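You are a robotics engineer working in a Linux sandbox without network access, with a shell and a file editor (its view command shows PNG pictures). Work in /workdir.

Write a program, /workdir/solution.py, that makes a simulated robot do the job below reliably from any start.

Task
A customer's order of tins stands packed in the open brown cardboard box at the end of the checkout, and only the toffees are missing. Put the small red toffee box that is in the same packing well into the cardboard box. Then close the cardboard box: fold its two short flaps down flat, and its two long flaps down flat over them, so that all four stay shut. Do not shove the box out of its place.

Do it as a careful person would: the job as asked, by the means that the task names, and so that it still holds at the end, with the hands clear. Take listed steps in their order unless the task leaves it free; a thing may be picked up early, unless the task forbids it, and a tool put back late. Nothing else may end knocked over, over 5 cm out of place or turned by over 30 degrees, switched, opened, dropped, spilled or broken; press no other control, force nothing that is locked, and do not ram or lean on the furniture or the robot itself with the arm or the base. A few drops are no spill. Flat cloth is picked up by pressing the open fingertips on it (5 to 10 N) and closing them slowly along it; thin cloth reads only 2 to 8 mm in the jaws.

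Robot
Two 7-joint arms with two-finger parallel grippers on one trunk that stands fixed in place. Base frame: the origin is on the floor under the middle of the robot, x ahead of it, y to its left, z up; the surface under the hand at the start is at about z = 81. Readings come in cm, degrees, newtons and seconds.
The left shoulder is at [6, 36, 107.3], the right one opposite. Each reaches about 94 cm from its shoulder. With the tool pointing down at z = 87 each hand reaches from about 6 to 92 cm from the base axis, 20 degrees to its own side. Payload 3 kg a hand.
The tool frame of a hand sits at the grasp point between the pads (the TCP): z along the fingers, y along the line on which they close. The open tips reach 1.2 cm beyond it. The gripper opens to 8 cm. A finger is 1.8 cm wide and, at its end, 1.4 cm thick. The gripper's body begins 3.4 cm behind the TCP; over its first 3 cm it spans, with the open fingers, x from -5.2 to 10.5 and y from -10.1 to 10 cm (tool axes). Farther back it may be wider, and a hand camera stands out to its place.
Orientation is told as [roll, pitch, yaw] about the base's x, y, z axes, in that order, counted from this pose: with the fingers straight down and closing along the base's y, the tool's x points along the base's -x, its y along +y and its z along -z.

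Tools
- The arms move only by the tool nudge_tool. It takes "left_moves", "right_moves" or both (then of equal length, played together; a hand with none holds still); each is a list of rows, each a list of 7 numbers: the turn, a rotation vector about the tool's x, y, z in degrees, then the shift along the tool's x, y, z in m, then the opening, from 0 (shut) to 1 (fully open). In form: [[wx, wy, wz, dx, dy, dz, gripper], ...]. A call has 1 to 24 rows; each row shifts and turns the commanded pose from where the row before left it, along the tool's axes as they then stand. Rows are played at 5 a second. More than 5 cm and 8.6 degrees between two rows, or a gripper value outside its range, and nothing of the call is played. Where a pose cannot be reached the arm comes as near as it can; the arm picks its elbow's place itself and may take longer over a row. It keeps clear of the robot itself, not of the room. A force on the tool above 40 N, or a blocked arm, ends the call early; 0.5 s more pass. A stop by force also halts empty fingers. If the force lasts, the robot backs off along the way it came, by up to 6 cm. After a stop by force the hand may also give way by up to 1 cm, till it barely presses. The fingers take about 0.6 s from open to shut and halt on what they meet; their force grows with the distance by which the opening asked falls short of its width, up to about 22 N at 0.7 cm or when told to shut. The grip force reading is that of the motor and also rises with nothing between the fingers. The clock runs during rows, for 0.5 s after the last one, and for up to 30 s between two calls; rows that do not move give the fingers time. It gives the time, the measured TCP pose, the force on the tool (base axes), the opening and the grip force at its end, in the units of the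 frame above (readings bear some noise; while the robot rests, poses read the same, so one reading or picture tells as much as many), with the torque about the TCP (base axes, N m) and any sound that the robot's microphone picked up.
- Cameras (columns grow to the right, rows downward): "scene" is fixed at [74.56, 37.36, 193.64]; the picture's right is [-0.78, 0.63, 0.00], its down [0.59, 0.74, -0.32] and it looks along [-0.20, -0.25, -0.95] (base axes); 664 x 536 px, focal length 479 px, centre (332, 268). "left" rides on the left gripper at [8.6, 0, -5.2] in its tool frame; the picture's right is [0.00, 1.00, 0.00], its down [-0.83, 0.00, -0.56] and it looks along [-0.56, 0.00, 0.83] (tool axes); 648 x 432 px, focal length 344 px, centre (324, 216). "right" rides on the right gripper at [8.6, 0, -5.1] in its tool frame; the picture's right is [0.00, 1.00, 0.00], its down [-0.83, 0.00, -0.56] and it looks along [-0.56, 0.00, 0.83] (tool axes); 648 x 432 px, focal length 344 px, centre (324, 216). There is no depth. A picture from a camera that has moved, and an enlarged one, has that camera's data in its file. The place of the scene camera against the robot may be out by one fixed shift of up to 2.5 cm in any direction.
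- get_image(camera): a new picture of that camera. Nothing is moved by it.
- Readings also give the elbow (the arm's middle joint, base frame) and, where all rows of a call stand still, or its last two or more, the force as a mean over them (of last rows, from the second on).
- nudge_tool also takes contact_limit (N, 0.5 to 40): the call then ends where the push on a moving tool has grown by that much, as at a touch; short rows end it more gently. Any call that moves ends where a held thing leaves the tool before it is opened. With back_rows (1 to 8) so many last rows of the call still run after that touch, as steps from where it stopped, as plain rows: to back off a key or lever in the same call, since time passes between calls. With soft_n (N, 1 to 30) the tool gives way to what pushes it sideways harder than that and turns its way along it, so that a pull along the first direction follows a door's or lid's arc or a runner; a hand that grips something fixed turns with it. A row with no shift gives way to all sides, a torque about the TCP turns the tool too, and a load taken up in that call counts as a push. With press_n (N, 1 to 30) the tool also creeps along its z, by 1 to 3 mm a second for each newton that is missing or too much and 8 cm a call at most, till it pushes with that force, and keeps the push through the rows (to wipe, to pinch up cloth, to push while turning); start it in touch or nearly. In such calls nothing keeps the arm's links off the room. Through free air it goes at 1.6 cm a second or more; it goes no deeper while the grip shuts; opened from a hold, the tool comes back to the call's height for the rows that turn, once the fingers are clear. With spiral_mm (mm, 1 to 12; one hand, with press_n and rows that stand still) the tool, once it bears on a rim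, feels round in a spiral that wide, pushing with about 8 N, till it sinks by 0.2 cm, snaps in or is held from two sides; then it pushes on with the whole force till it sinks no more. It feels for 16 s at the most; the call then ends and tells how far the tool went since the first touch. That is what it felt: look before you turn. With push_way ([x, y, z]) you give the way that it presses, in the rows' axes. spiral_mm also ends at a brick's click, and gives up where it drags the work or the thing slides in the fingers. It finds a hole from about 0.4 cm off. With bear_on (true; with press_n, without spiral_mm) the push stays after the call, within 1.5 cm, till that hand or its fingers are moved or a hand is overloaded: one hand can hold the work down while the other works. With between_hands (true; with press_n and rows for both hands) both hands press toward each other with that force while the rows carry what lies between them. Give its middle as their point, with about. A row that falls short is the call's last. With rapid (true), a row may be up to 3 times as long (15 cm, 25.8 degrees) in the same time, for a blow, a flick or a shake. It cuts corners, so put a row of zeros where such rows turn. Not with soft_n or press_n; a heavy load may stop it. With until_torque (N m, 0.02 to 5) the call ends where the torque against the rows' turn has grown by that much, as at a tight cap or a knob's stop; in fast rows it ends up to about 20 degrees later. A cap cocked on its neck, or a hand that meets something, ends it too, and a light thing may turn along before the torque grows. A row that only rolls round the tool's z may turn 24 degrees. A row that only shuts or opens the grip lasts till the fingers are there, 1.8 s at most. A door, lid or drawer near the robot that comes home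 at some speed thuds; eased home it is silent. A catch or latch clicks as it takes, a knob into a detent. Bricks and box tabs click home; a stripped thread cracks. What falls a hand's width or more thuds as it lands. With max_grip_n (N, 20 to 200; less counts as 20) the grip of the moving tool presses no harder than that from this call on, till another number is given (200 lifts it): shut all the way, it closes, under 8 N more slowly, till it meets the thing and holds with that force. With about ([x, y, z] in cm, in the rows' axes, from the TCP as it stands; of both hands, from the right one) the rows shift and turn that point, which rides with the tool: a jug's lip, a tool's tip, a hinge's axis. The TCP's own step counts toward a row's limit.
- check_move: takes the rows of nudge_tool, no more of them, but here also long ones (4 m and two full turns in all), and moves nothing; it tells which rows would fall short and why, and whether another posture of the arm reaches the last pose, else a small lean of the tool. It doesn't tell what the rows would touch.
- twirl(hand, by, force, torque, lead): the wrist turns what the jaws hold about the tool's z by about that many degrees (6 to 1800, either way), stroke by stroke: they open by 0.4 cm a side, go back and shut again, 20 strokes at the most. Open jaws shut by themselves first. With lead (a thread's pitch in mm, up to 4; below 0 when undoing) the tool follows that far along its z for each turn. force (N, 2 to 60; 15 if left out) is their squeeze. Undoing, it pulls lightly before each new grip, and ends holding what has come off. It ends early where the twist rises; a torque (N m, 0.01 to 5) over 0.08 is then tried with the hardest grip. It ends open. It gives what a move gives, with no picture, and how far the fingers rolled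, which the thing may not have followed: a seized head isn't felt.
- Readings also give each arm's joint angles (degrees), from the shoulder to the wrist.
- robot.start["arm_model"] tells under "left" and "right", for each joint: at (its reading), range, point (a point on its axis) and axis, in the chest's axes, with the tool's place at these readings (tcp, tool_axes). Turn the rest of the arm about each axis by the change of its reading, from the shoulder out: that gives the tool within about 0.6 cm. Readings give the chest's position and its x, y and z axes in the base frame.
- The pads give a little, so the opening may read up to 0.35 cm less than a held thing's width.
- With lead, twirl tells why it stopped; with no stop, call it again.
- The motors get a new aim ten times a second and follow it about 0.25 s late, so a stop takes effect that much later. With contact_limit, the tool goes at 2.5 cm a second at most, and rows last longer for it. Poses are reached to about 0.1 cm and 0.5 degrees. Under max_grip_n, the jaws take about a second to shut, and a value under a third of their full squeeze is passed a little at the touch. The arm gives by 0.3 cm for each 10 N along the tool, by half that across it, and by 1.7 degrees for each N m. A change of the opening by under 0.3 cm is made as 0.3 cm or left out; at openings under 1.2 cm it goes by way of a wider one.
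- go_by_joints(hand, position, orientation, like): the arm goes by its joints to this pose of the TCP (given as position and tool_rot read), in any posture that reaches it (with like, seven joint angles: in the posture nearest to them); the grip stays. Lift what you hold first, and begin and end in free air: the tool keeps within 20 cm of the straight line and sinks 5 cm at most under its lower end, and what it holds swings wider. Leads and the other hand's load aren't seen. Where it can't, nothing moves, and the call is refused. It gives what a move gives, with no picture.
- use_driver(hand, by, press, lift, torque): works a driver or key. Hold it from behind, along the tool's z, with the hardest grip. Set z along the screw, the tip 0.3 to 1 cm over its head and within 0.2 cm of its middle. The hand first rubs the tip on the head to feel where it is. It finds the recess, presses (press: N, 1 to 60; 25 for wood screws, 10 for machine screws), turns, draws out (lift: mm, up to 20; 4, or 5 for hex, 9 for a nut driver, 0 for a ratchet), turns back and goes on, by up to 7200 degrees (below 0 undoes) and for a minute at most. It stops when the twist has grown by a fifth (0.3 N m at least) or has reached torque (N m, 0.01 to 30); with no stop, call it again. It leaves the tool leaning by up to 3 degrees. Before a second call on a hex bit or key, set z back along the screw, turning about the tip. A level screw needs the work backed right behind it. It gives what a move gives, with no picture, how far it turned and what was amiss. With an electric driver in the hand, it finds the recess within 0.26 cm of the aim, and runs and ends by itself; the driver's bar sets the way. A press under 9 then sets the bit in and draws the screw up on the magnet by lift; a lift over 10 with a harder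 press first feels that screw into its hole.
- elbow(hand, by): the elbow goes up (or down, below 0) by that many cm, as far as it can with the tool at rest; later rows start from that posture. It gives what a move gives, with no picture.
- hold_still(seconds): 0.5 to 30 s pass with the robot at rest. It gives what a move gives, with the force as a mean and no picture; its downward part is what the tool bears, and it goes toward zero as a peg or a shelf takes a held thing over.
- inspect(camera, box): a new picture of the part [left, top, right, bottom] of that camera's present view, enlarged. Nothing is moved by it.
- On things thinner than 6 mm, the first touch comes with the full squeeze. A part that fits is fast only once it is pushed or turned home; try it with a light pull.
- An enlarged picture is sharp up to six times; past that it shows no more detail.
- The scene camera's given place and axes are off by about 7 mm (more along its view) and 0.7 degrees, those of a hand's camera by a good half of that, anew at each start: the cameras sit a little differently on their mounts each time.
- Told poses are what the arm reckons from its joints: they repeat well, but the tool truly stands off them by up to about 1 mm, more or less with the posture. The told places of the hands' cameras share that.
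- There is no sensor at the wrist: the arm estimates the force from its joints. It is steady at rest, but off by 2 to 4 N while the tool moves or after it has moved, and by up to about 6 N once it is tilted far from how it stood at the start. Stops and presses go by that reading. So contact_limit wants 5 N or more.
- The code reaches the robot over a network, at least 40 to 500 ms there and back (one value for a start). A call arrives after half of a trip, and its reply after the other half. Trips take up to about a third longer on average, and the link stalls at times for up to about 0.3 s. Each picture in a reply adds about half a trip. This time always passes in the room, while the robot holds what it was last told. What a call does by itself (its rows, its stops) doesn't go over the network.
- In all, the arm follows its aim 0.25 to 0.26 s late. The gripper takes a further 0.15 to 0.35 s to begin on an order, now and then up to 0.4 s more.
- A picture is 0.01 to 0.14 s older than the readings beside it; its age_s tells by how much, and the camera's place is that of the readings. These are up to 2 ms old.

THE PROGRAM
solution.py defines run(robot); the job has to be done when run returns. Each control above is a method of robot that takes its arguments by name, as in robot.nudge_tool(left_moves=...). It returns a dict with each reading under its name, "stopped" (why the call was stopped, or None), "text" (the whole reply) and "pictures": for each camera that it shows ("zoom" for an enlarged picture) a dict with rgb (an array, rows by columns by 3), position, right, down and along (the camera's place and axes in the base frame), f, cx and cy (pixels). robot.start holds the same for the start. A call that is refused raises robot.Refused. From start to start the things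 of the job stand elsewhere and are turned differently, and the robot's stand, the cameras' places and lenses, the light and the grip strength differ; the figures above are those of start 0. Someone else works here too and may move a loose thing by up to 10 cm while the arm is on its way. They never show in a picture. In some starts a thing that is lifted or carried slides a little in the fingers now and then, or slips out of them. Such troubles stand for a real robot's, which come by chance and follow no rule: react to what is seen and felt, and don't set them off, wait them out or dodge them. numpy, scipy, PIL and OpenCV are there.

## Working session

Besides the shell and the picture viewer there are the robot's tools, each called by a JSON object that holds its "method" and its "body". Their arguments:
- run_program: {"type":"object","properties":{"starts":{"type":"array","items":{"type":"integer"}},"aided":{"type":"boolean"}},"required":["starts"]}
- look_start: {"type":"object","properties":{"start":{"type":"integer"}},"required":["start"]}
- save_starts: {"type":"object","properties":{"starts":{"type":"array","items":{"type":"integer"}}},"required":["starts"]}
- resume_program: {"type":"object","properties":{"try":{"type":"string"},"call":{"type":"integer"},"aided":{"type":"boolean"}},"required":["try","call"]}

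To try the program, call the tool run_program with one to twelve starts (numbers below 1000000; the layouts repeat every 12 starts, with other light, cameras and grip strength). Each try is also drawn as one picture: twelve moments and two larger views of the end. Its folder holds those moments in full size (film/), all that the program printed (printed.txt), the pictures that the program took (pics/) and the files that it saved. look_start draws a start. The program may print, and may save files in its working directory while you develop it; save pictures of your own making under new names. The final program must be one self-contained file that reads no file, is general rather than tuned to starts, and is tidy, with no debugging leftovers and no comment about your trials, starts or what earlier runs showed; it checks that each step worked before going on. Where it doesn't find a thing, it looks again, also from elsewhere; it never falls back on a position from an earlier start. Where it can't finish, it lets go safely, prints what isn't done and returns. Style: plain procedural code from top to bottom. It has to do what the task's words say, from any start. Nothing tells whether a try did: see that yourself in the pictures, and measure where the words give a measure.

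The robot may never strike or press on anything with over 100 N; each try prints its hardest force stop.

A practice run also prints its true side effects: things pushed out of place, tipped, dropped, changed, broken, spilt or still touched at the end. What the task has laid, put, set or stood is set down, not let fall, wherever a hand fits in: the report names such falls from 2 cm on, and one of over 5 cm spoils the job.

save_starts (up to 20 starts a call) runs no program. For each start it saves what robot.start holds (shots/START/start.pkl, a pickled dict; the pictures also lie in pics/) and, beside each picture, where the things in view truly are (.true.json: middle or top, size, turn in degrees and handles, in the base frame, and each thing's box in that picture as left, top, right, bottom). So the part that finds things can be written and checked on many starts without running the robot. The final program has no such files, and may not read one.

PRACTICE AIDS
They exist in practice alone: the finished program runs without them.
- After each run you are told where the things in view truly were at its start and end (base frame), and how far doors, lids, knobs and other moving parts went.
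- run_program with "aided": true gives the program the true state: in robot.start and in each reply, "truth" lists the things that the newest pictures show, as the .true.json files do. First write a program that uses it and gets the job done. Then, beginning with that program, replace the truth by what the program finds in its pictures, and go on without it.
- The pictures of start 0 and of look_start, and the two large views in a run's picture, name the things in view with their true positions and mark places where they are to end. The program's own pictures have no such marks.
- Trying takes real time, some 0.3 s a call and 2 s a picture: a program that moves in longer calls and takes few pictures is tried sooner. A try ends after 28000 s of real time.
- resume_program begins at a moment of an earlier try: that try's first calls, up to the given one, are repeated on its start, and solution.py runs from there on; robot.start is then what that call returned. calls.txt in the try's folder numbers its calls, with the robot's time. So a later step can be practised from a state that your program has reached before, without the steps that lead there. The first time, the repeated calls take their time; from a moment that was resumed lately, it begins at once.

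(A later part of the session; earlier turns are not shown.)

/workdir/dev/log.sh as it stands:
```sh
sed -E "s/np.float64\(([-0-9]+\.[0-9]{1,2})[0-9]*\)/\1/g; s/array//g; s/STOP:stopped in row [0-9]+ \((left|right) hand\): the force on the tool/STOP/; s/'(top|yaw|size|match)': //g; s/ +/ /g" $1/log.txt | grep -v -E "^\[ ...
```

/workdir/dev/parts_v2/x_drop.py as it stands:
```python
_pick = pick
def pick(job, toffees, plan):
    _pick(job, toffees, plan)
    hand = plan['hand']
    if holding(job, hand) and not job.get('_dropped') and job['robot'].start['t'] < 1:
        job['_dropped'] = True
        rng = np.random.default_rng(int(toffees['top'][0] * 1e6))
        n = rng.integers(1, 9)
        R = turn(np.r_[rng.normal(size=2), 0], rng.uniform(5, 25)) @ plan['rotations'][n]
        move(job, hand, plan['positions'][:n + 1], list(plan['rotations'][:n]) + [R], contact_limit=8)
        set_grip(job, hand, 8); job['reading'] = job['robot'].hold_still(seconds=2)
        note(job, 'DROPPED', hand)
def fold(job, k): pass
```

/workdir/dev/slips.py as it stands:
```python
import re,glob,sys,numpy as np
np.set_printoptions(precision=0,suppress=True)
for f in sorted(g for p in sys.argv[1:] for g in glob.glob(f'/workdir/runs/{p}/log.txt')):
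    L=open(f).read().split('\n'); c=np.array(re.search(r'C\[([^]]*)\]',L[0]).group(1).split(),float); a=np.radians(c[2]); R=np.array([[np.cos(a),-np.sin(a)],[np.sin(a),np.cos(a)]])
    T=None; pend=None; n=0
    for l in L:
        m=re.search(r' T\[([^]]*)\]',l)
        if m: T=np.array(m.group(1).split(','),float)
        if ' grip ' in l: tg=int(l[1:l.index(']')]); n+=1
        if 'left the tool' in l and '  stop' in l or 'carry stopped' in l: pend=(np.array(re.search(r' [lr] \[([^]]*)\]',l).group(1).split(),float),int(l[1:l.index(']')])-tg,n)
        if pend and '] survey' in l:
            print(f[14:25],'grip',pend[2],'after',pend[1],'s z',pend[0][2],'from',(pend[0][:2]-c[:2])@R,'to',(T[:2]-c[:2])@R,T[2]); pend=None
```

```bash
cd /workdir; python - <<'E'
import re
a=open('runs/033_start56/solution.py').read()
for n in ('move','set_grip','retrace','pick','grip','holding'):
    m=re.search(r'^def %s\(.*?(?=^def |^# ---)'%n,a,re.S|re.M)
    if m: print(m.group(0))
E
python dev/slips.py '032*'; python dev/slips.py '029*'
```

```text
def move(job, hand, positions, rotations, step=3.0, **limits):
    """Take the tool through the poses in rows no longer than the step. Gives why it was stopped, or None."""
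    position, rotation = tool_pose(job, hand)
    rows = []
    for goal, goal_rotation in zip(positions, rotations):
        spin = Rotation.from_matrix(rotation.T @ goal_rotation).as_rotvec(degrees=True)
        count = int(np.ceil(max(np.linalg.norm(goal - position) / step, np.linalg.norm(spin) / 6, 0.1)))
        for _ in range(count):
            shift = rotation.T @ (goal - position) / count / 100
            rows.append([*(spin / count).tolist(), *shift.tolist(), job['opening'][hand]])
            rotation = rotation @ Rotation.from_rotvec(spin / count, degrees=True).as_matrix()
        position = goal
    for first in range(0, len(rows), 24):
        job['reading'] = job['robot'].nudge_tool(**{hand + '_moves': rows[first:first + 24]}, **limits)
        if job['reading']['stopped']:
            note(job, '  stop', hand)  # DEV
            return job['reading']['stopped']
    return None



def set_grip(job, hand, width, **limits):
    """Drive the fingers to this width and give the width they have then."""
    job['opening'][hand] = float(width) / 8
    job['reading'] = job['robot'].nudge_tool(**{hand + '_moves': [[0, 0, 0, 0, 0, 0, job['opening'][hand]]] * 4}, **limits)
    return job['reading'][hand + '_width']



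def retrace(job, hand, positions, rotations):
    """Go back to the start of a path from wherever on it the tool is, also after a stop or two."""
    for _ in range(3):
        here = max(1, int(np.argmin(np.linalg.norm(positions - tool_pose(job, hand)[0], axis=1))))
        if not move(job, hand, positions[:here][::-1], rotations[:here][::-1]):
            return
    raise Unfinished(f'the {hand} hand was stopped on its way back')



def pick(job, hand, toffees, plan):
    """Go down, look again, grip the toffee box and lift it. The hand comes back empty if the box is not as expected."""
    positions, rotations = plan['positions'], plan['rotations']
    bring(job, hand, plan['joints'])
    stopped = move(job, hand, positions[:-4], rotations[:-4], contact_limit=10)
    seen = find_toffees([photograph(job, hand)], job['carton'], [toffees['size']])
    keep(job, 'near')  # DEV
    note(job, ' near', hand, seen)  # DEV
    if seen and not stopped:
        shift, spin = seen['top'] - toffees['top'], (seen['yaw'] - toffees['yaw'] + 90) % 180 - 90
        if np.linalg.norm(shift) < 2.5 and abs(spin) < 20:
            share = np.clip(np.arange(len(positions)) - len(positions) + 5, 0, 2) / 2
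            positions, rotations = positions + share[:, None] * shift, turn(UP, share * spin) @ rotations
            if not move(job, hand, positions[-4:], rotations[-4:], contact_limit=7):
                width = set_grip(job, hand, 0, max_grip_n=20)
                note(job, ' grip', hand)  # DEV
                if abs(width - toffees['size'][1]) > 0.6:
                    set_grip(job, hand, 8)
                move(job, hand, positions[-2:-1], rotations[-2:-1], step=0.5)
                note(job, ' up', hand)  # DEV
    retrace(job, hand, positions, rotations)
    note(job, ' lifted', hand)  # DEV



def holding(job, hand):
    return job['opening'][hand] == 0 and job['reading'][hand + '_width'] > 2



032_start50 grip 1 after 6 s z 122.1 from [ -2. -32.] to [ 11. -30.] 83.9
032_start54 grip 2 after 4 s z 93.0 from [ -7. -30.] to [ -6. -30.] 82.6
032_start56 grip 1 after 4 s z 104.0 from [-18. -24.] to [-12. -28.] 82.6
032_start56 grip 2 after 49 s z 114.7 from [1. 0.] to [ 1. -0.] 87.6
032_start60 grip 1 after 4 s z 107.7 from [ -5. -28.] to [ -9. -35.] 82.6
032_start66 grip 1 after 8 s z 130.0 from [ -8. -32.] to [  6. -45.] 82.6
032_start66 grip 2 after 4 s z 89.0 from [ -7. -31.] to [ -8. -33.] 82.6
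032_start66 grip 4 after 5 s z 105.4 from [ -7. -31.] to [ -7. -31.] 82.5
032_start66 grip 5 after 3 s z 96.5 from [ -7. -31.] to [ -7. -31.] 82.5
032_start68 grip 1 after 3 s z 100.5 from [-19. -23.] to [-18. -23.] 87.0
032_start68 grip 2 after 3 s z 99.4 from [-18. -23.] to [-17. -23.] 87.0
032_start68 grip 3 after 5 s z 110.7 from [-17. -25.] to [ -9. -27.] 82.6
032_start68 grip 4 after 8 s z 128.3 from [ -7. -30.] to [ -7. -30.] 82.6
032_start69 grip 2 after 6 s z 128.9 from [ -5. -24.] to [-12. -26.] 82.6
032_start69 grip 3 after 55 s z 96.0 from [-3.  1.] to [-3.  1.] 87.6
029_start50 grip 1 after 7 s z 132.9 from [ -2. -37.] to [ 11. -44.] 85.0
029_start52 grip 2 after 4 s z 102.3 from [ -7. -33.] to [ -7. -33.] 85.0
029_start54 grip 1 after 3 s z 98.7 from [ -8. -36.] to [ -9. -35.] 87.0
029_start56 grip 1 after 6 s z 133.0 from [-18. -26.] to [-24. -23.] 82.6
```

```bash
cd /workdir; cut -c1-260 runs/033_start56/calls.txt | sed -n 18,36p; echo; cut -c1-260 runs/032_start56/calls.txt | sed -n 18,40p
```

```text
18 50.2 s nudge_tool
19 50.4 s get_image
20 56.2 s nudge_tool
21 59.7 s nudge_tool
22 61.8 s nudge_tool
23 66.9 s nudge_tool
24 69.9 s go_by_joints
25 86.1 s nudge_tool
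26 89.4 s nudge_tool
27 91.3 s nudge_tool
28 94.8 s nudge_tool
29 96.8 s nudge_tool
30 99.5 s go_by_joints
31 99.7 s get_image
32 100.1 s get_image
33 100.4 s get_image
34 104.7 s hold_still
35 104.9 s get_image
36 105.2 s get_image

18 50.9 s nudge_tool
19 51.1 s get_image
20 55.7 s nudge_tool
21 57.8 s nudge_tool
22 61.3 s nudge_tool
23 63.2 s nudge_tool
24 65.3 s nudge_tool
25 68.8 s nudge_tool
26 70.9 s nudge_tool
27 73.1 s go_by_joints
28 73.3 s get_image
29 73.6 s get_image
30 74.0 s get_image
31 75.7 s nudge_tool
32 78.1 s go_by_joints
33 78.3 s get_image
34 80.5 s go_by_joints
35 84.0 s go_by_joints
36 86.7 s nudge_tool
37 103.2 s nudge_tool
38 105.9 s nudge_tool
39 109.3 s nudge_tool
40 112.4 s nudge_tool
```

```bash
cd /workdir; cat dev/parts/x_drop.py; cat dev/slips.py; for d in runs/012_*; do echo $d; grep -E " (grip|up|lifted|set) [lr]" $d/log.txt | sed -E 's/ +/ /g' | cut -c1-150; done
```

```text
_pick = pick
def pick(job, toffees, plan):
    _pick(job, toffees, plan)
    hand = plan['hand']
    if job['opening'][hand] == 0 and not holding(job, hand): job['_dropped'] = True
    if holding(job, hand) and not job.get('_dropped') and job['robot'].start['t'] < 1:
        job['_dropped'] = True
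        rng = np.random.default_rng(int(toffees['top'][0] * 1e6))
        n = rng.integers(1, 9)
        R = turn(np.r_[rng.normal(size=2), 0], rng.uniform(5, 25)) @ plan['rotations'][n]
        move(job, hand, plan['positions'][:n + 1], list(plan['rotations'][:n]) + [R], contact_limit=8)
        set_grip(job, hand, 8); job['reading'] = job['robot'].hold_still(seconds=2)
        note(job, 'DROPPED', hand)
        retrace(job, hand, plan['positions'], plan['rotations'])
def fold(job, k): pass
import re,glob,sys,numpy as np
np.set_printoptions(precision=0,suppress=True)
for f in sorted(g for p in sys.argv[1:] for g in glob.glob(f'/workdir/runs/{p}/log.txt')):
    L=open(f).read().split('\n'); c=np.array(re.search(r'C\[([^]]*)\]',L[0]).group(1).split(),float); a=np.radians(c[2]); R=np.array([[np.cos(a),-np.sin(a)],[np.sin(a),np.cos(a)]])
    T=None; pend=None; n=0
    for l in L:
        m=re.search(r' T\[([^]]*)\]',l)
        if m: T=np.array(m.group(1).split(','),float)
        if ' grip ' in l: tg=int(l[1:l.index(']')]); n+=1
        if 'left the tool' in l and '  stop' in l or 'carry stopped' in l: pend=(np.array(re.search(r' [lr] \[([^]]*)\]',l).group(1).split(),float),int(l[1:l.index(']')])-tg,n)
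        if pend and '] survey' in l:
            print(f[14:25],'grip',pend[2],'after',pend[1],'s z',pend[0][2],'from',(pend[0][:2]-c[:2])@R,'to',(T[:2]-c[:2])@R,T[2]); pend=None
runs/012_start48
[41] grip l [62.1 1.9 91.1] F[-1.1 -1.5 2.1] w3.31 T[62.2, 2.6, 87.2] y156.0 t9
[43] up l [62. 1.6 93.9] F[-0.4 -2.3 -1.2] w3.15 T[62.3, 2.6, 89.9] y154.0 t15
[48] lifted l [ 62.5 -1.8 133. ] F[ 1. 2.3 -1.2] w3.15 T[64.4, -1.8, 129.3] y161.0 t31
[70] set l [66.4 26.8 91.8] F[ 0.3 -0.5 0.6] w3.15 STOP:stopped in row 13 (left hand): the force on the tool changed [-0.1 -0. 0.2]
runs/012_start49
[76] grip l [ 59.5 -15.7 91.1] F[-0.8 -1.4 1.3] w3.36 T[59.5, -15.1, 87.2] y162.0 t8
[78] up l [ 59.4 -16.1 94. ] F[-0.5 0.2 -1. ] w3.31
[83] lifted l [ 58.8 -19. 132.8] F[-1.3 -0.5 -1.4] w3.12 T[60.5, -19.5, 126.2] y168.0 t17
[111] set l [67.3 9.4 94.6] F[-0.4 0.6 2.4] w3.12 STOP:stopped in row 3 (left hand): the force on the tool changed [0. 0.1 3. ]
runs/012_start50
[43] grip l [ 60.6 -19.7 91.1] F[ 0.1 -1.1 -0.2] w3.16 | C[65.7 14.3 -5.2 4.9 5. 6. 4. ]
[45] up l [ 60.6 -20.1 94. ] F[ 0.2 -1. -2.4] w3.16 T[60.1, -19.6, 89.9] y-44.0 t0
[49] lifted l [ 60.4 -22.7 132.9] F[-1.5 -1. -3.3] w3.16 T[60.8, -23.3, 128.8] y-45.0 t19
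[81] set l [66.1 13.8 91.7] F[-0.3 -0.6 0.9] w3.16 STOP:stopped in row 13 (left hand): the force on the tool changed [ 0.1 -0.1 0.1]
runs/012_start51
[41] grip l [ 54.2 -13.8 91. ] F[-1.5 0.8 -0.1] w3.15
[43] up l [ 54.3 -14.4 94. ] F[-0.4 1.4 -5.8] w3.15 T[54.3, -14.6, 89.9] y-102.0 t0
[48] lifted l [ 54.8 -17.1 132.9] F[ 1.4 -2. -2.6] w3.15 T[56.1, -18.8, 129.5] y-105.0 t30
[74] set l [67.3 16.8 91.6] F[ 0.3 -0.2 0.6] w3.15 STOP:stopped in row 13 (left hand): the force on the tool changed [ 0.1 -0. 0. ]
runs/012_start52
[65] grip l [ 61.1 -20.4 90.9] F[-0.3 -0.7 0.7] w3.14
[67] up l [ 61.1 -20.9 94. ] F[-0.3 1.5 -1.4] w3.14 T[61.4, -20.9, 90.1] y179.0 t0
[72] lifted l [ 61. -24. 132.9] F[-1.1 0.5 -2.9] w3.14 T[63.0, -25.8, 130.0] y-172.0 t40
[96] set l [73.9 17.8 91.5] F[-2.2 0.9 0.8] w3.14 STOP:stopped in row 14 (left hand): the force on the tool changed [-0.1 0. -0.1]
runs/012_start53
[69] grip l [ 48.2 -13.2 91. ] F[-1.2 -0.1 1.7] w3.15
[71] up l [ 48. -13.8 94.1] F[-0.5 1.5 -2.7] w3.15 T[48.1, -13.7, 90.0] y-111.0 t0
[75] lifted l [ 47.2 -16.3 132.9] F[-0.8 0. -2.4] w3.15 T[48.0, -17.1, 129.0] y-113.0 t17
[102] set l [70.5 3.7 91.6] F[-0.5 0.7 0.9] w3.15 STOP:stopped in row 13 (left hand): the force on the tool changed [0. 0. 0.]
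runs/012_start54
[65] grip r [ 55.1 -33.3 90.9] F[1.7 1.5 1.4] w3.17 T[55.0, -33.0, 87.0] y102.0 t1
[67] up r [ 55. -33.7 94. ] F[-0.3 0.9 -0.6] w3.17 T[55.0, -33.4, 90.1] y102.0 t1
[72] lifted r [ 55.8 -36.6 133. ] F[ 0.1 0.7 -1.9] w3.13 T[55.7, -36.3, 129.0] y91.0 t1
[95] set r [66.3 1.4 91.6] F[-0.3 -0.3 1.9] w3.13 STOP:stopped in row 12 (right hand): the force on the tool change [-0.1 -0. -0. ]
runs/012_start55
[66] grip r [ 43.1 -30.5 91. ] F[-2.2 0.2 4.3] w3.15
[68] up r [ 43.1 -30.9 94. ] F[ 0.7 1.9 -1.3] w3.15 T[43.1, -30.9, 90.0] y119.0 t0
[73] lifted r [ 43.4 -34.1 133. ] F[ 2.3 1.7 -0.9] w3.15 T[43.4, -34.2, 128.9] y117.0 t0
[96] set r [64.8 -1.3 91.7] F[-0.1 1.9 0.3] w3.15 STOP:stopped in row 12 (right hand): the force on the tool change [-0. 0. 0.1]
runs/012_start56
[66] grip r [ 42.9 -30.4 91. ] F[-0.4 1.4 -0.6] w3.15 T[42.7, -30.4, 87.0] y41.0 t0
[68] up r [ 42.8 -30.7 94. ] F[ 1. 1. -2.7] w3.15 T[42.6, -30.8, 89.9] y40.0 t1
[73] lifted r [ 43.1 -33.9 133. ] F[-0.1 1.9 -3. ] w3.15 T[42.9, -34.0, 128.9] y41.0 t1
[98] set r [65. -7.3 91.7] F[-0.3 2.5 -0.7] w3.15 STOP:stopped in row 13 (right hand): the force on the tool change [0.1 0. 0.1]
runs/012_start57
[72] grip r [ 65.7 -21. 91.1] F[-0.5 -2.6 2.1] w3.15 T[66.6, -20.8, 87.2] y109.0 t13
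[74] up r [ 65.8 -21.5 93.9] F[ 1.1 -0.4 -4. ] w3.15 T[66.7, -21.2, 90.0] y109.0 t14
[80] lifted r [ 65.7 -24.6 133. ] F[ 1.1 -0.5 -2. ] w3.14 T[66.6, -24.4, 129.1] y110.0 t14
[105] set r [69.8 1.2 91.7] F[ 0.6 -0.8 0.1] w3.14 STOP:stopped in row 14 (right hand): the force on the tool change [0. 0.1 0.1]
runs/012_start58
[62] grip l [ 50.7 -16.1 91. ] F[-0.1 0.2 -0.4] w3.15
[64] up l [ 50.7 -16.4 94. ] F[-1.4 0. -2.5] w3.15 T[50.6, -16.3, 90.0] y128.0 t0
[69] lifted l [ 50.5 -19.1 133. ] F[ 0.4 1.4 -1.4] w3.15 T[51.1, -19.9, 129.1] y123.0 t17
[91] set l [71.6 16.8 91.6] F[-0.3 -0.5 -1.7] w3.15 STOP:stopped in row 13 (left hand): the force on the tool changed [ 0.1 -0. 0. ]
runs/012_start59
[42] grip l [54. -6.5 91. ] F[-0.8 0.5 1.8] w3.16
[44] up l [54. -6.9 94. ] F[-1.5 0.2 -1. ] w3.16 T[54.0, -7.1, 90.0] y109.0 t0
[49] lifted l [ 53.9 -9.9 133. ] F[-0.7 0.2 -2.8] w3.16 T[55.1, -11.2, 129.4] y108.0 t23
[72] set l [67.4 23.4 91.6] F[-0.3 -0.1 0.9] w3.16 STOP:stopped in row 12 (left hand): the force on the tool changed [0. 0. 0.]
```

```bash
cd /workdir; ls runs | cut -d_ -f1 | uniq -c | tr '\n' ' '; for p in 00 01 02; do python dev/slips.py "$p*" 2>&1 | tail -20; done; bash dev/log.sh runs/032_start68 | head -40
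```

```text
      1 002       1 003       1 004       2 006       1 007       4 008      12 009       1 011      12 012       1 013       1 014       1 015       1 016       1 017       1 018       1 019       1 020       1 021       1 022       1 023       1 024       1 025       1 026       1 027       1 028      12 029       1 030       1 031      12 032       3 033 011_start49 grip 1 after 2 s z 101.5 from [ -6. -27.] to [ -7. -26.] 87.0
027_start45 grip 1 after 54 s z 103.9 from [ 0. -0.] to [ 0. -0.] 87.6
029_start50 grip 1 after 7 s z 132.9 from [ -2. -37.] to [ 11. -44.] 85.0
029_start52 grip 2 after 4 s z 102.3 from [ -7. -33.] to [ -7. -33.] 85.0
029_start54 grip 1 after 3 s z 98.7 from [ -8. -36.] to [ -9. -35.] 87.0
029_start56 grip 1 after 6 s z 133.0 from [-18. -26.] to [-24. -23.] 82.6
[4] survey | C[ 63.7 -10.2 -6.7 7. 5. 6. 4. ] T[42.5, -30.1, 87.0] y41.0 t0 [63.7 -9.6 -6.6 6.4 6.3 6.9 4.7] 0.93
[10] toffees {([ 42.6, -29.4, 93. ]), 43.21, ([ 8. , 3.2, 12. ]), 0.93}
[10] pack hand=right aside=36.0 room=3.2 score=2.6 -18 hand=right score=3.1 room=4.5 cant=0.0
[10] swing 0 36.0 hand=right score=2.5 room=3.1
[26] arc r [ 34.2 -6.2 114.8] F[ 0.6 -1.4 0. ] w8.0 | C[ 63.7 -10.2 -6.8 36.4 5. 6. 4. ] [-0.1 0. -0. ]
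[31] toffees {([ 42.7, -29.4, 93. ]), 44.44, ([ 8. , 3.2, 12. ]), 0.93}
[31] pack hand=right aside=35.5 room=3.2 score=2.6 -18 hand=right score=3.1 room=4.5 cant=0.0
[49] near r [ 42.5 -31. 103. ] F[ 2.4 -0.1 0.5] w8.0 {([ 42.8, -29.8, 93. ]), 41.51, ([ 8. , 3.2, 12. ]), 0.86}
[59] grip r [ 42.8 -29.8 91. ] F[ 0.9 -2. -1. ] w3.15
[61] up r [ 42.7 -29.7 94. ] F[ 1.2 -1.9 -4.4] w3.13 T[42.4, -30.0, 90.0] y41.0 t0
[62] stop r [ 42.5 -31. 100.5] F[ 1.5 0.2 -2.9] w2.67 T[43.3, -30.6, 87.0] y44.0 t0 STOP:stopped in row 5 (right hand): the held thing left the tool;
[66] lifted r [ 42.3 -33.1 133.1] F[ 1.4 -0.2 -1. ] w0.0
[72] first look {([ 43.4, -30. , 93. ]), 43.94, ([ 8. , 3.2, 12. ]), 0.89}
[78] toffees {([ 43.4, -30. , 93. ]), 43.80, ([ 8. , 3.2, 12. ]), 0.88}
[78] pack hand=right aside=35.3 room=2.3 score=1.9 0 hand=right score=2.3 room=2.3 cant=0.0
[95] near r [ 43.1 -31.6 103.1] F[ 0.1 -1.5 1. ] w7.98 {([ 43.6, -30.1, 93. ]), 45.11, ([ 8. , 3.2, 12. ]), 0.78}
[105] grip r [ 43.6 -30.1 91. ] F[-1.1 -0.7 1.3] w3.15 T[43.2, -30.5, 87.0] y45.0 t0
[107] up r [ 43.6 -30.1 94. ] F[ 1. -1.4 -3. ] w3.15 T[43.2, -30.5, 90.0] y45.0 t0
[108] stop r [ 43.4 -31.2 99.4] F[-0.2 -1.5 -0.1] w1.33 T[44.1, -30.8, 87.0] y47.0 t0 STOP:stopped in row 4 (right hand): the held thing left the tool;
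[112] lifted r [ 43. -33.5 133. ] F[ 1.7 -1.1 -0.3] w0.0
[119] first look {([ 44.3, -30.1, 93. ]), 46.83, ([ 8. , 3.2, 12. ]), 0.88}
[124] toffees {([ 44.3, -30.2, 93. ]), 47.82, ([ 8. , 3.2, 12. ]), 0.88}
[124] pack hand=right aside=35.5 room=3.2 score=2.6 -18 hand=right score=3.1 room=4.9 cant=0.0
[141] near r [ 44.2 -31.9 103. ] F[1.3 0. 0.5] w7.98 {([ 44.4, -30.4, 93. ]), 46.10, ([ 8. , 3.2, 12. ]), 0.83}
[151] grip r [ 44.4 -30.4 91. ] F[ 0.9 -1. 0.1] w3.13
[153] up r [ 44.4 -30.4 94. ] F[ 1.2 -0.3 -2.3] w3.13 T[44.1, -30.8, 90.0] y46.0 t0
[156] stop r [ 43.8 -33. 110.7] F[ 0.6 -1. -1.5] w2.07 T[51.9, -36.3, 82.6] y53.0 t90 STOP:stopped in row 12 (right hand): the held thing left the tool heard=thud
[158] lifted r [ 43.9 -33.8 133. ] F[ 1.5 -2.1 -1.1] w0.0
[164] first look {([ 51.9, -35.4, 84.2]), 141.83, ([12. , 8. , 3.2]), 0.72}
[170] toffees {([ 51.8, -35.6, 84.2]), 142.60, ([12. , 8. , 3.2]), 0.78}
[170] pack room=-inf None 
[170] slide [ 53.4 -39.3 81. ] 0 hand=right score=2.6 room=3.0
[199] stop r [ 51.6 -37.4 85.6] F[ 1.2 -2.1 -0.3] w4.0 STOP passed
[199] touch r [ 51.6 -37.4 85.6] F[ 1.2 -2.1 -0.3] w4.0 STOP passed
[200] stop r [ 52. -37.3 85.6] F[ 0.4 -2.1 -0.8] w4.0 STOP passed 
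[200] slid r [ 52. -37.3 85.6] F[ 0.4 -2.1 -0.8] w4.0 STOP passed 
[211] first look {([ 52.1, -35.3, 84.2]), -37.28, ([12. , 8. , 3.2]), 0.71}
[217] toffees {([ 51.9, -35.5, 84.2]), 142.00, ([12. , 8. , 3.2]), 0.78}
[217] pack room=-inf None 
[217] slide [ 53.4 -39.3 81. ] 0 hand=right score=2.5 room=3.3
```

```bash
cd /workdir; ls runs/033_start68 runs/032_start68 | head -60; ls runs/032_start68/film; cat runs/032_start68/printed.txt | head -20; diff <(sed -n '/^def go/,/^def bring/p' runs/033_start68/solution.py) <(sed -n '/^def go/,/^def bring/p' runs/032_start68/solution.py)
```

```text
runs/032_start68:
calls.txt
film
film.png
keep_01_survey.pkl
keep_02_peer.pkl
keep_03_survey.pkl
keep_04_near.pkl
keep_05_survey.pkl
keep_06_peer.pkl
keep_07_near.pkl
keep_08_survey.pkl
keep_09_peer.pkl
keep_10_near.pkl
keep_11_survey.pkl
keep_12_peer.pkl
keep_13_survey.pkl
keep_14_peer.pkl
keep_15_survey.pkl
keep_16_peer.pkl
keep_17_survey.pkl
keep_18_peer.pkl
keep_19_near.pkl
keep_20_survey.pkl
log.txt
pics
printed.txt
solution.py

runs/033_start68:
calls.txt
film
film.png
keep_01_survey.pkl
keep_02_peer.pkl
keep_03_survey.pkl
keep_04_near.pkl
keep_05_survey.pkl
keep_06_survey.pkl
log.txt
pics
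printed.txt
solution.py
00_0s.png
01_17s.png
02_49s.png
03_66s.png
04_101s.png
05_117s.png
06_160s.png
07_193s.png
08_242s.png
09_281s.png
10_350s.png
11_373s.png
Not done: packing the toffee box and closing the carton; the toffee box could not be brought into the carton.
2,4c2,5
<     """Drive the arm to these joint angles, in shorter stretches if the robot finds no way."""
<     tcp, tool, _, _ = forward(job['arms'][hand], joints[None])
<     angles = Rotation.from_matrix(tool[0] @ DOWN).as_euler('xyz', degrees=True)
---
>     """Drive the arm to these joint angles. If the robot finds no way, it goes in shorter stretches, and at last by rows."""
>     way = np.linspace(joints_now(job, hand), joints, 5)
>     tcp, tool, _, _ = forward(job['arms'][hand], way[1:])
>     angles = Rotation.from_matrix(tool[-1] @ DOWN).as_euler('xyz', degrees=True)
6c7
<         job['reading'] = job['robot'].go_by_joints(hand=hand, position=tcp[0].tolist(), orientation=angles.tolist(), like=joints.tolist())
---
>         job['reading'] = job['robot'].go_by_joints(hand=hand, position=tcp[-1].tolist(), orientation=angles.tolist(), like=joints.tolist())
7a9
>         note(job, ' refused', hand, splits, way[0], joints)  # DEV
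9,11c11,12
<             raise
<         note(job, ' refused', hand)  # DEV
<         return go(job, hand, (joints_now(job, hand) + joints) / 2, splits - 1) or go(job, hand, joints, splits - 1)
---
>             return move(job, hand, tcp, tool)
>         return go(job, hand, way[2], splits - 1) or go(job, hand, joints, splits - 1)
21c22
<     extra = [finger_balls(job['reading'][hand + '_width'])] + [job['held']] * holding(job, hand)
---
>     extra = [job['holds'][hand]['balls'] if holding(job, hand) else finger_balls(job['reading'][hand + '_width'])]
```

```bash
cd /workdir; bash dev/log.sh runs/032_start68 | tail -n +38; grep -E "^\[(199|200)\]" runs/032_start68/log.txt | cut -c1-250; bash dev/log.sh runs/032_start66 | tail -n +8
```

```text
[217] toffees {([ 51.9, -35.5, 84.2]), 142.00, ([12. , 8. , 3.2]), 0.78}
[217] pack room=-inf None 
[217] slide [ 53.4 -39.3 81. ] 0 hand=right score=2.5 room=3.3
[248] touch r [ 51.8 -37.3 85.6] F[ 0.8 -1.3 1.6] w4.0 STOP change
[251] slid r [ 53.2 -41. 85.6] F[1.5 1.2 5.8] w4.0 T[53.1, -39.8, 82.6] y53.0 t90
[263] first look {([ 53.3, -39.2, 84.2]), 142.83, ([12. , 8. , 3.2]), 0.91}
[268] toffees {([ 53.2, -39.1, 84.2]), 142.61, ([12. , 8. , 3.2]), 0.90}
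[268] pack hand=left aside=53.0 room=3.0 score=2.5 0 hand=right score=2.9 room=3.8 cant=0.0
[268] swing 0 53.0 hand=right score=2.5 room=3.4
[283] arc r [ 31.9 -5.9 112.4] F[ 1.4 -0.9 -0.9] w8.0 | C[ 63.7 -10.2 -6.8 52.6 5. 6. 4. ] [0. 0. 0.]
[287] first look {([ 53.3, -39. , 84.2]), 142.43, ([12. , 8. , 3.2]), 0.91}
[292] toffees {([ 53.1, -39.1, 84.2]), 143.32, ([12. , 8. , 3.2]), 0.90}
[292] pack hand=left aside=51.3 room=3.0 score=2.5 0 hand=right score=2.9 room=3.9 cant=0.0
[312] near r [ 53.1 -39.1 97.2] F[ 0.6 -1.9 0.3] w8.0 {([ 53.2, -39.9, 84.2]), 142.55, ([12. , 8. , 3.2]), 0.80}
[326] wedge r [ 53.5 -38.6 83. ] F[ 0.3 -1. 5.8] w8.0 T[53.8, -38.8, 82.6] y53.0 t90
[328] grip r [ 53.4 -38.6 82.8] F[ 0.3 -0.8 0.5] w7.84
[331] up r [ 53.4 -38.6 85.8] F[ 0.5 -0.9 -2.4] w7.8
[336] stop r [ 53.2 -39. 128.3] F[ 2.1 -0.4 0.3] w6.35 T[53.4, -39.2, 82.6] y53.0 t90 STOP:stopped in row 24 (right hand): the held thing left the tool heard=thud, thud
[337] lifted r [ 53.1 -39.2 132.9] F[ 1.1 -1. -0.1] w3.84
[337] meet score=2.7 room=12.7 score=2.7 room=13.6
[337] refused l [ 31.9 37.6 148.7] F[ 0.7 1.2 -1. ] w8.0 2 [ -3.5 -40.2 -4.4 94.1 9.1 110.8 -41.4] [ -0.4 -15. 11.9 95.3 56.6 86. 14.3]
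[362] taken l [ 49.9 -1.4 137.3] F[-0.3 -0.1 1.1] w7.98 [0. 0. 0.]
[364] drawn l [ 49.9 8.3 144.2] F[-1.2 -0.1 -0.5] w7.98
[199]   stop r [ 51.6 -37.4  85.6] F[ 1.2 -2.1 -0.3] w4.0 STOP:stopped in row 14 (right hand): the force on the tool passed
[199]  touch r [ 51.6 -37.4  85.6] F[ 1.2 -2.1 -0.3] w4.0 STOP:stopped in row 14 (right hand): the force on the tool passed
[200]   stop r [ 52.  -37.3  85.6] F[ 0.4 -2.1 -0.8] w4.0 STOP:stopped in row 3 (right hand): the force on the tool passed 
[200]  slid r [ 52.  -37.3  85.6] F[ 0.4 -2.1 -0.8] w4.0 STOP:stopped in row 3 (right hand): the force on the tool passed 
[48] near r [ 55.5 -32. 103. ] F[ 0.1 0.8 -1.1] w8.0 {([ 55.6, -32.9, 93. ]), -80.33, ([ 8. , 3.2, 12. ]), 0.80}
[59] grip r [ 55.5 -32.9 91. ] F[-0.7 0.6 -1.1] w3.19
[60] up r [ 55.5 -32.9 94.1] F[ 0.3 0.5 -2.6] w3.19 T[55.5, -32.9, 90.1] y102.0 t0
[65] lifted r [ 55.7 -30.1 132.9] F[-0.5 0.7 -2.8] w3.15 T[55.7, -30.1, 128.9] y103.0 t0
[67] stop r [ 55.6 -30.1 130. ] F[-0.4 2. 0.8] w2.7 T[69.8, -39.6, 85.3] y-112.0 t90 STOP:stopped in row 4 (right hand): the held thing left the tool; heard=thud
[72] DROPPED r [ 55.6 -30.1 130. ] F[-0.4 1.9 0.8] w8.0 T[69.1, -43.4, 82.6] y-112.0 t90
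[79] first look {([ 66.8, -43.9, 93. ]), 75.40, ([ 8. , 3.2, 12. ]), 0.82}
[84] toffees {([ 69.6, -43.9, 84.2]), 160.88, ([12. , 8. , 3.2]), 0.81}
[84] pack room=-inf None 
[84] slide [ 56.2 -29. 81. ] 0 hand=right score=1.9 room=2.5
[84] travel r [ 31.9 -37.6 148.8] F[-0.5 0.1 -1.6] w8.0 2 4.0
[117] touch r [ 69.8 -41.3 85.6] F[0.8 1.6 0.1] w4.0 STOP change
[127] slid r [ 56.2 -26.9 85.6] F[ 0.2 -2.4 4.8] w4.03 T[55.8, -29.4, 82.6] y-122.0 t90
[138] first look {([ 55.7, -29.9, 84.2]), -32.47, ([12. , 8. , 3.2]), 0.84}
[144] toffees {([ 55.9, -29.9, 84.2]), 147.51, ([12. , 8. , 3.2]), 0.86}
[144] pack hand=left aside=35.2 room=3.1 score=2.6 0 hand=right score=3.1 room=4.3 cant=0.0
[164] near r [ 55.8 -29.3 97.3] F[-0.7 2.5 -0.4] w8.0 {([ 54.9, -28.9, 84.2]), 147.86, ([12. , 8. , 3.2]), 0.90}
[177] wedge r [ 55.4 -30.6 82.6] F[-3.9 -0.8 8.9] w8.0 T[55.1, -30.4, 82.6] y-122.0 t90
[180] grip r [ 55.4 -30.6 82.6] F[-1. 1.8 -0.2] w7.83
[183] up r [ 55.4 -30.6 85.6] F[-0.5 0.5 -1.7] w7.77
[184] stop r [ 55.8 -29.7 89. ] F[-0.8 2.2 -2.2] w6.92 T[54.9, -30.7, 82.6] y-122.0 t90 STOP:stopped in row 2 (right hand): the held thing left the tool;
[189] lifted r [ 55.8 -29.2 133. ] F[-1. 0.6 -1.1] w0.05
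[196] first look {([ 55. , -31.3, 84.2]), 146.32, ([12. , 8. , 3.2]), 0.81}
[201] toffees {([ 55.1, -31.2, 84.2]), -33.28, ([12. , 8. , 3.2]), 0.84}
[201] pack hand=left aside=35.5 room=3.1 score=2.6 0 hand=right score=3.1 room=4.2 cant=0.0
[220] near r [ 55.1 -30.1 97.3] F[-0.7 1. -0.6] w8.0 {([ 54.2, -30.1, 84.2]), 146.44, ([12. , 8. , 3.2]), 0.88}
[233] stop r [ 54.6 -31.7 85.3] F[-0.9 2.8 2.9] w8.0 T[49.9, -33.1, 82.6] y-123.0 t90 STOP passed 
[233] wedge r [ 54.6 -31.7 85.3] F[-0.9 2.8 2.9] w8.0 STOP passed 
[236] stop r [ 53.8 -33.1 86.1] F[-2.4 1.5 1. ] w8.0 T[49.9, -33.1, 82.5] y-123.0 t90 STOP changed
[236] grip r [ 53.8 -33.1 86.1] F[-2.4 1.5 1. ] w8.0 STOP changed
[238] up r [ 53.8 -33.1 89.1] F[-0.7 0.6 -1. ] w8.0 T[49.9, -33.1, 82.6] y-123.0 t90
[243] lifted r [ 55. -29.5 133. ] F[-0.7 0.5 -1.2] w8.0
[250] first look {([ 49.6, -33.7, 84.2]), 147.89, ([12. , 8. , 3.2]), 0.77}
[254] toffees {([ 49.7, -33.7, 84.2]), -32.61, ([12. , 8. , 3.2]), 0.80}
[254] pack room=-inf None 
[254] slide [ 56.2 -29. 81. ] 0 hand=right score=2.6 room=3.2
[284] touch r [ 49.8 -31.1 85.5] F[ 1. -0.4 0.3] w3.99 STOP change
[289] slid r [ 56.3 -26.7 85.5] F[ 0.1 -5.6 9.3] w4.0 T[56.3, -28.7, 82.5] y-123.0 t90
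[300] first look {([ 56.3, -29.4, 84.2]), -33.31, ([12. , 8. , 3.2]), 0.86}
[306] toffees {([ 56.3, -29.3, 84.2]), -34.14, ([12. , 8. , 3.2]), 0.87}
[306] pack hand=left aside=35.3 room=3.1 score=2.6 0 hand=right score=3.1 room=4.1 cant=0.0
[325] near r [ 56.3 -29.2 97.2] F[-0.9 1.8 -0.3] w8.0 {([ 55.5, -28.3, 84.2]), -34.18, ([12. , 8. , 3.2]), 0.91}
[339] wedge r [ 56. -29.9 85.5] F[-0.3 1.6 23.4] w8.0
[348] stop r [ 56.4 -29. 84.6] F[ 0. 0.6 -2. ] w8.0 T[56.2, -28.8, 82.7] y-123.0 t89 STOP passed 
[348] wedge r [ 56.4 -29. 84.6] F[ 0. 0.6 -2. ] w8.0 STOP passed 
[358] wedge r [ 56. -30. 85.5] F[-2.7 1.7 23.4] w7.96 T[56.3, -29.4, 82.5] y-124.0 t90
[369] wedge r [ 56.5 -29. 82.8] F[-0.3 0.5 4.4] w8.0 T[56.6, -29.0, 82.5] y-124.0 t90
[371] grip r [ 56.5 -29. 82.9] F[ 0.8 1.4 -0.6] w7.83 T[56.5, -29.0, 82.5] y-124.0 t90
[373] up r [ 56.5 -29. 85.8] F[-1.9 1.3 -2.1] w7.83 T[56.6, -29.0, 85.5] y-124.0 t90
[376] stop r [ 56.3 -29.1 105.4] F[ 0.4 1. -0.5] w6.96 T[56.3, -28.8, 82.5] y-123.0 t90 STOP:stopped in row 11 (right hand): the held thing left the tool heard=thud
[379] lifted r [ 56.4 -29.2 133. ] F[-1.1 0.7 -0.5] w0.21
[386] first look {([ 56.2, -29.4, 84.2]), 146.80, ([12. , 8. , 3.2]), 0.86}
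[391] toffees {([ 56.3, -29.3, 84.2]), 147.42, ([12. , 8. , 3.2]), 0.87}
[391] pack hand=left aside=35.2 room=3.1 score=2.6 0 hand=right score=3.1 room=4.2 cant=0.0
[410] near r [ 56.5 -29.2 97.3] F[-0.7 2.6 0.2] w7.96 {([ 55.2, -28.3, 84.2]), 147.43, ([12. , 8. , 3.2]), 0.92}
[450] wedge r [ 56. -30. 85.5] F[-0.4 3.4 23.5] w8.0
[459] wedge r [ 56.5 -29.1 83. ] F[-1.6 3.3 4.4] w8.0
[462] grip r [ 56.5 -29.1 82.9] F[-1.7 2.4 0. ] w7.83
[464] up r [ 56.5 -29.1 85.8] F[-1.1 2.4 -2.4] w7.83 T[56.3, -28.9, 85.5] y-123.0 t90
[465] stop r [ 56.4 -29.2 96.5] F[-3.4 0.1 -1.5] w6.57 T[56.2, -29.0, 82.5] y-123.0 t90 STOP:stopped in row 6 (right hand): the held thing left the tool; heard=thud
[470] lifted r [ 56.4 -29.2 132.9] F[-1.1 2.3 -1. ] w0.0
```

```bash
cd /workdir; cat dev/ed.py; cat dev/t18.py dev/t19.py; cat dev/t21.py; cat dev/t13.py
```

```text
def sub(p,a,b):
    p='/workdir/dev/parts/'+p; s=open(p).read(); assert s.count(a)==1,(p,a,s.count(a)); open(p,'w').write(s.replace(a,b))
def between(p,a,b,new):
    s=open('/workdir/dev/parts/'+p).read(); sub(p,s[s.index(a):s.index(b,s.index(a))],new)
import pickle,glob,sys,numpy as np
sys.path.insert(0,'/workdir')
import solution as S
from multiprocessing import Pool
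def one(f):
    k=pickle.load(open(f,'rb')); t=k['toffee']; c=k['carton']
    if not t or c is None or (c[3:]<-60).any(): return None
    z=t['centre'][2]-(0.6 if S.in_carton(c,np.array(t['centre'])) else 0)
    st=int(np.argmin(np.abs(81+S.STANCES[:,2]/2-z)))
    views=[S.develop(p,n) for n,p in k['pictures'].items()]
    if k['tag']=='survey':
        c2,shifts,share=S.fit_outline(views,[S.card_mask(v) for v in views],S.carton_faces,c,[5,5,10,10,10,10,10],(10,6,4))
        views=[{**v,'position':v['position']+s} for v,s in zip(views,shifts)]
        r=S.find_toffees(views,c2,S.STANCES)
    else: r=S.find_toffees(views,c,[S.STANCES[st]])
    name=f[5:8]+f[14:16]+f[21:-4]
    if not r: return name,st,None
    return name,st,int(np.argmin(np.abs(S.STANCES[:,2]-r['size'][2]))),round(float(np.linalg.norm(r['top'][:2]-t['centre'][:2])),1),round(float(r['match']),2),S.in_carton(c,np.array(t['centre']))
if __name__=='__main__':
    fs=sorted(f for pat in sys.argv[2:] for f in glob.glob(f'runs/{pat}/keep_*') if f.endswith(('survey.pkl','near.pkl')))
    with Pool(2) as p: R=[r for r in p.map(one,fs,4) if r]
    pickle.dump(R,open(sys.argv[1],'wb'))
import pickle,sys,numpy as np
A=pickle.load(open(sys.argv[1],'rb'));B=pickle.load(open(sys.argv[2],'rb'))
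for st in range(3):
    for tag in ('survey','near'):
        print(st,tag,*[(len(e:=[r for r in X if r[1]==st and tag in r[0]]),'none',sum(r[2] is None for r in e),'wrong',sum(r[2] not in (None,st) for r in e),np.round([np.mean(d:=[r[3] for r in e if r[2] is not None]),max(d),np.mean([r[4] for r in e if r[2] is not None])],2)) for X in (A,B)])
for a,b in zip(A,B):
    if a[2]!=b[2] or b[2]!=b[1] or abs(a[3]-b[3])>0.5 or b[3]>1.3 or b[4]<0.62: print(a,b[2:])
import sys; sys.path.insert(0,'/workdir/dev')
from t13 import *
from multiprocessing import Pool
def one(s):
    job,k=load(s); out=[]; c=job['carton']; t=k['toffee']
    p=plan_packing(job,{'top':np.r_[t['centre'][:2],93],'yaw':t['yaw'],'size':UPRIGHT})
    out.append(f"{s} {brief(p)} rack {job['rack'][0][0]}")
    c[3]=p['aside']
    spot=spot_beside(c,np.array(t['centre']))
    for x in (-28,-18,-5,8,15):
        row=[]
        for y in (-18.5,-25,-35,-45):
            tf={'top':np.r_[c[:2],84.2]+turn(UP,c[2])@[x,y,0],'yaw':c[2]+(90 if x<-25 else 0),'size':FLAT}
            for slack in (0,4,8,16):
                job['rims']=rims(c,tf,slack)
                q=max((plan_slide(job,h,tf,spot) for h in HANDS),key=lambda p:p['score'])
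                if q['room']>0.5: break
            row.append(f"{q['room']:5.1f}{q['hand'][0]}{slack:<2d}")
        out.append(f"   x={x:3d} "+' '.join(row))
    return '\n'.join(out)
if __name__=='__main__':
    with Pool(2) as p:
        for l in p.imap(one,[48,50,51,53,54,55,56,59]): print(l,flush=True)
import sys,pickle,glob,time; sys.path.insert(0,'/workdir')
from solution import *
import solution as S
def load(s):
    fs=sorted(glob.glob(f'/workdir/runs/012_start{s}/keep_*.pkl'))
    k=pickle.load(open(fs[0],'rb')); k2=pickle.load(open(fs[1],'rb'))
    start={**k['reading'],'arm_model':k['arm_model']}
    views=[develop(p,n) for n,p in k['pictures'].items()]
    job={'arms':{h:arm_model(start,h) for h in HANDS},'carton':k['carton'],'rims':[],'rack':find_rack(views,k['carton']),'tins':find_tins([develop(p,n) for n,p in k2['pictures'].items()][0],k['carton']),'views':views}
    return job,k
if __name__=='__main__':
  for s in range(48,60):
    job,k=load(s)
    for near in (7,53):
        job['carton'][3]=near
        spot=spot_beside(job['carton'],np.array(k['toffee']['centre']))
        flat={'top':spot+3.2*UP,'yaw':job['carton'][2],'size':STANCES[2]}
        hold=hold_on(flat['size'],-25); h2={**hold,'tilt':65,'height':6,'yaws':range(150,211,15)}
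        out=[]
        for h in HANDS:
            p=plan_pick(job,h,flat,hold,[0],[0]); d=plan_set_down(job,h,h2,spot[None])
            out.append(f"{h} pick {p['room']:.1f} ({p['score']:.1f}) down {d['room']:.1f} {d.get('joints') if d['room']>0 else ''}")
        pk=plan_packing(job,{'top':spot+12*UP,'yaw':job['carton'][2]+90,'size':STANCES[0]})
        pe=plan_packing(job,{'top':spot+8*UP,'yaw':job['carton'][2],'size':STANCES[1]})
        print(s,near,spot[:2],*out,'| then',round(pk['room'],1),'edge',round(pe['room'],1),flush=True)
```

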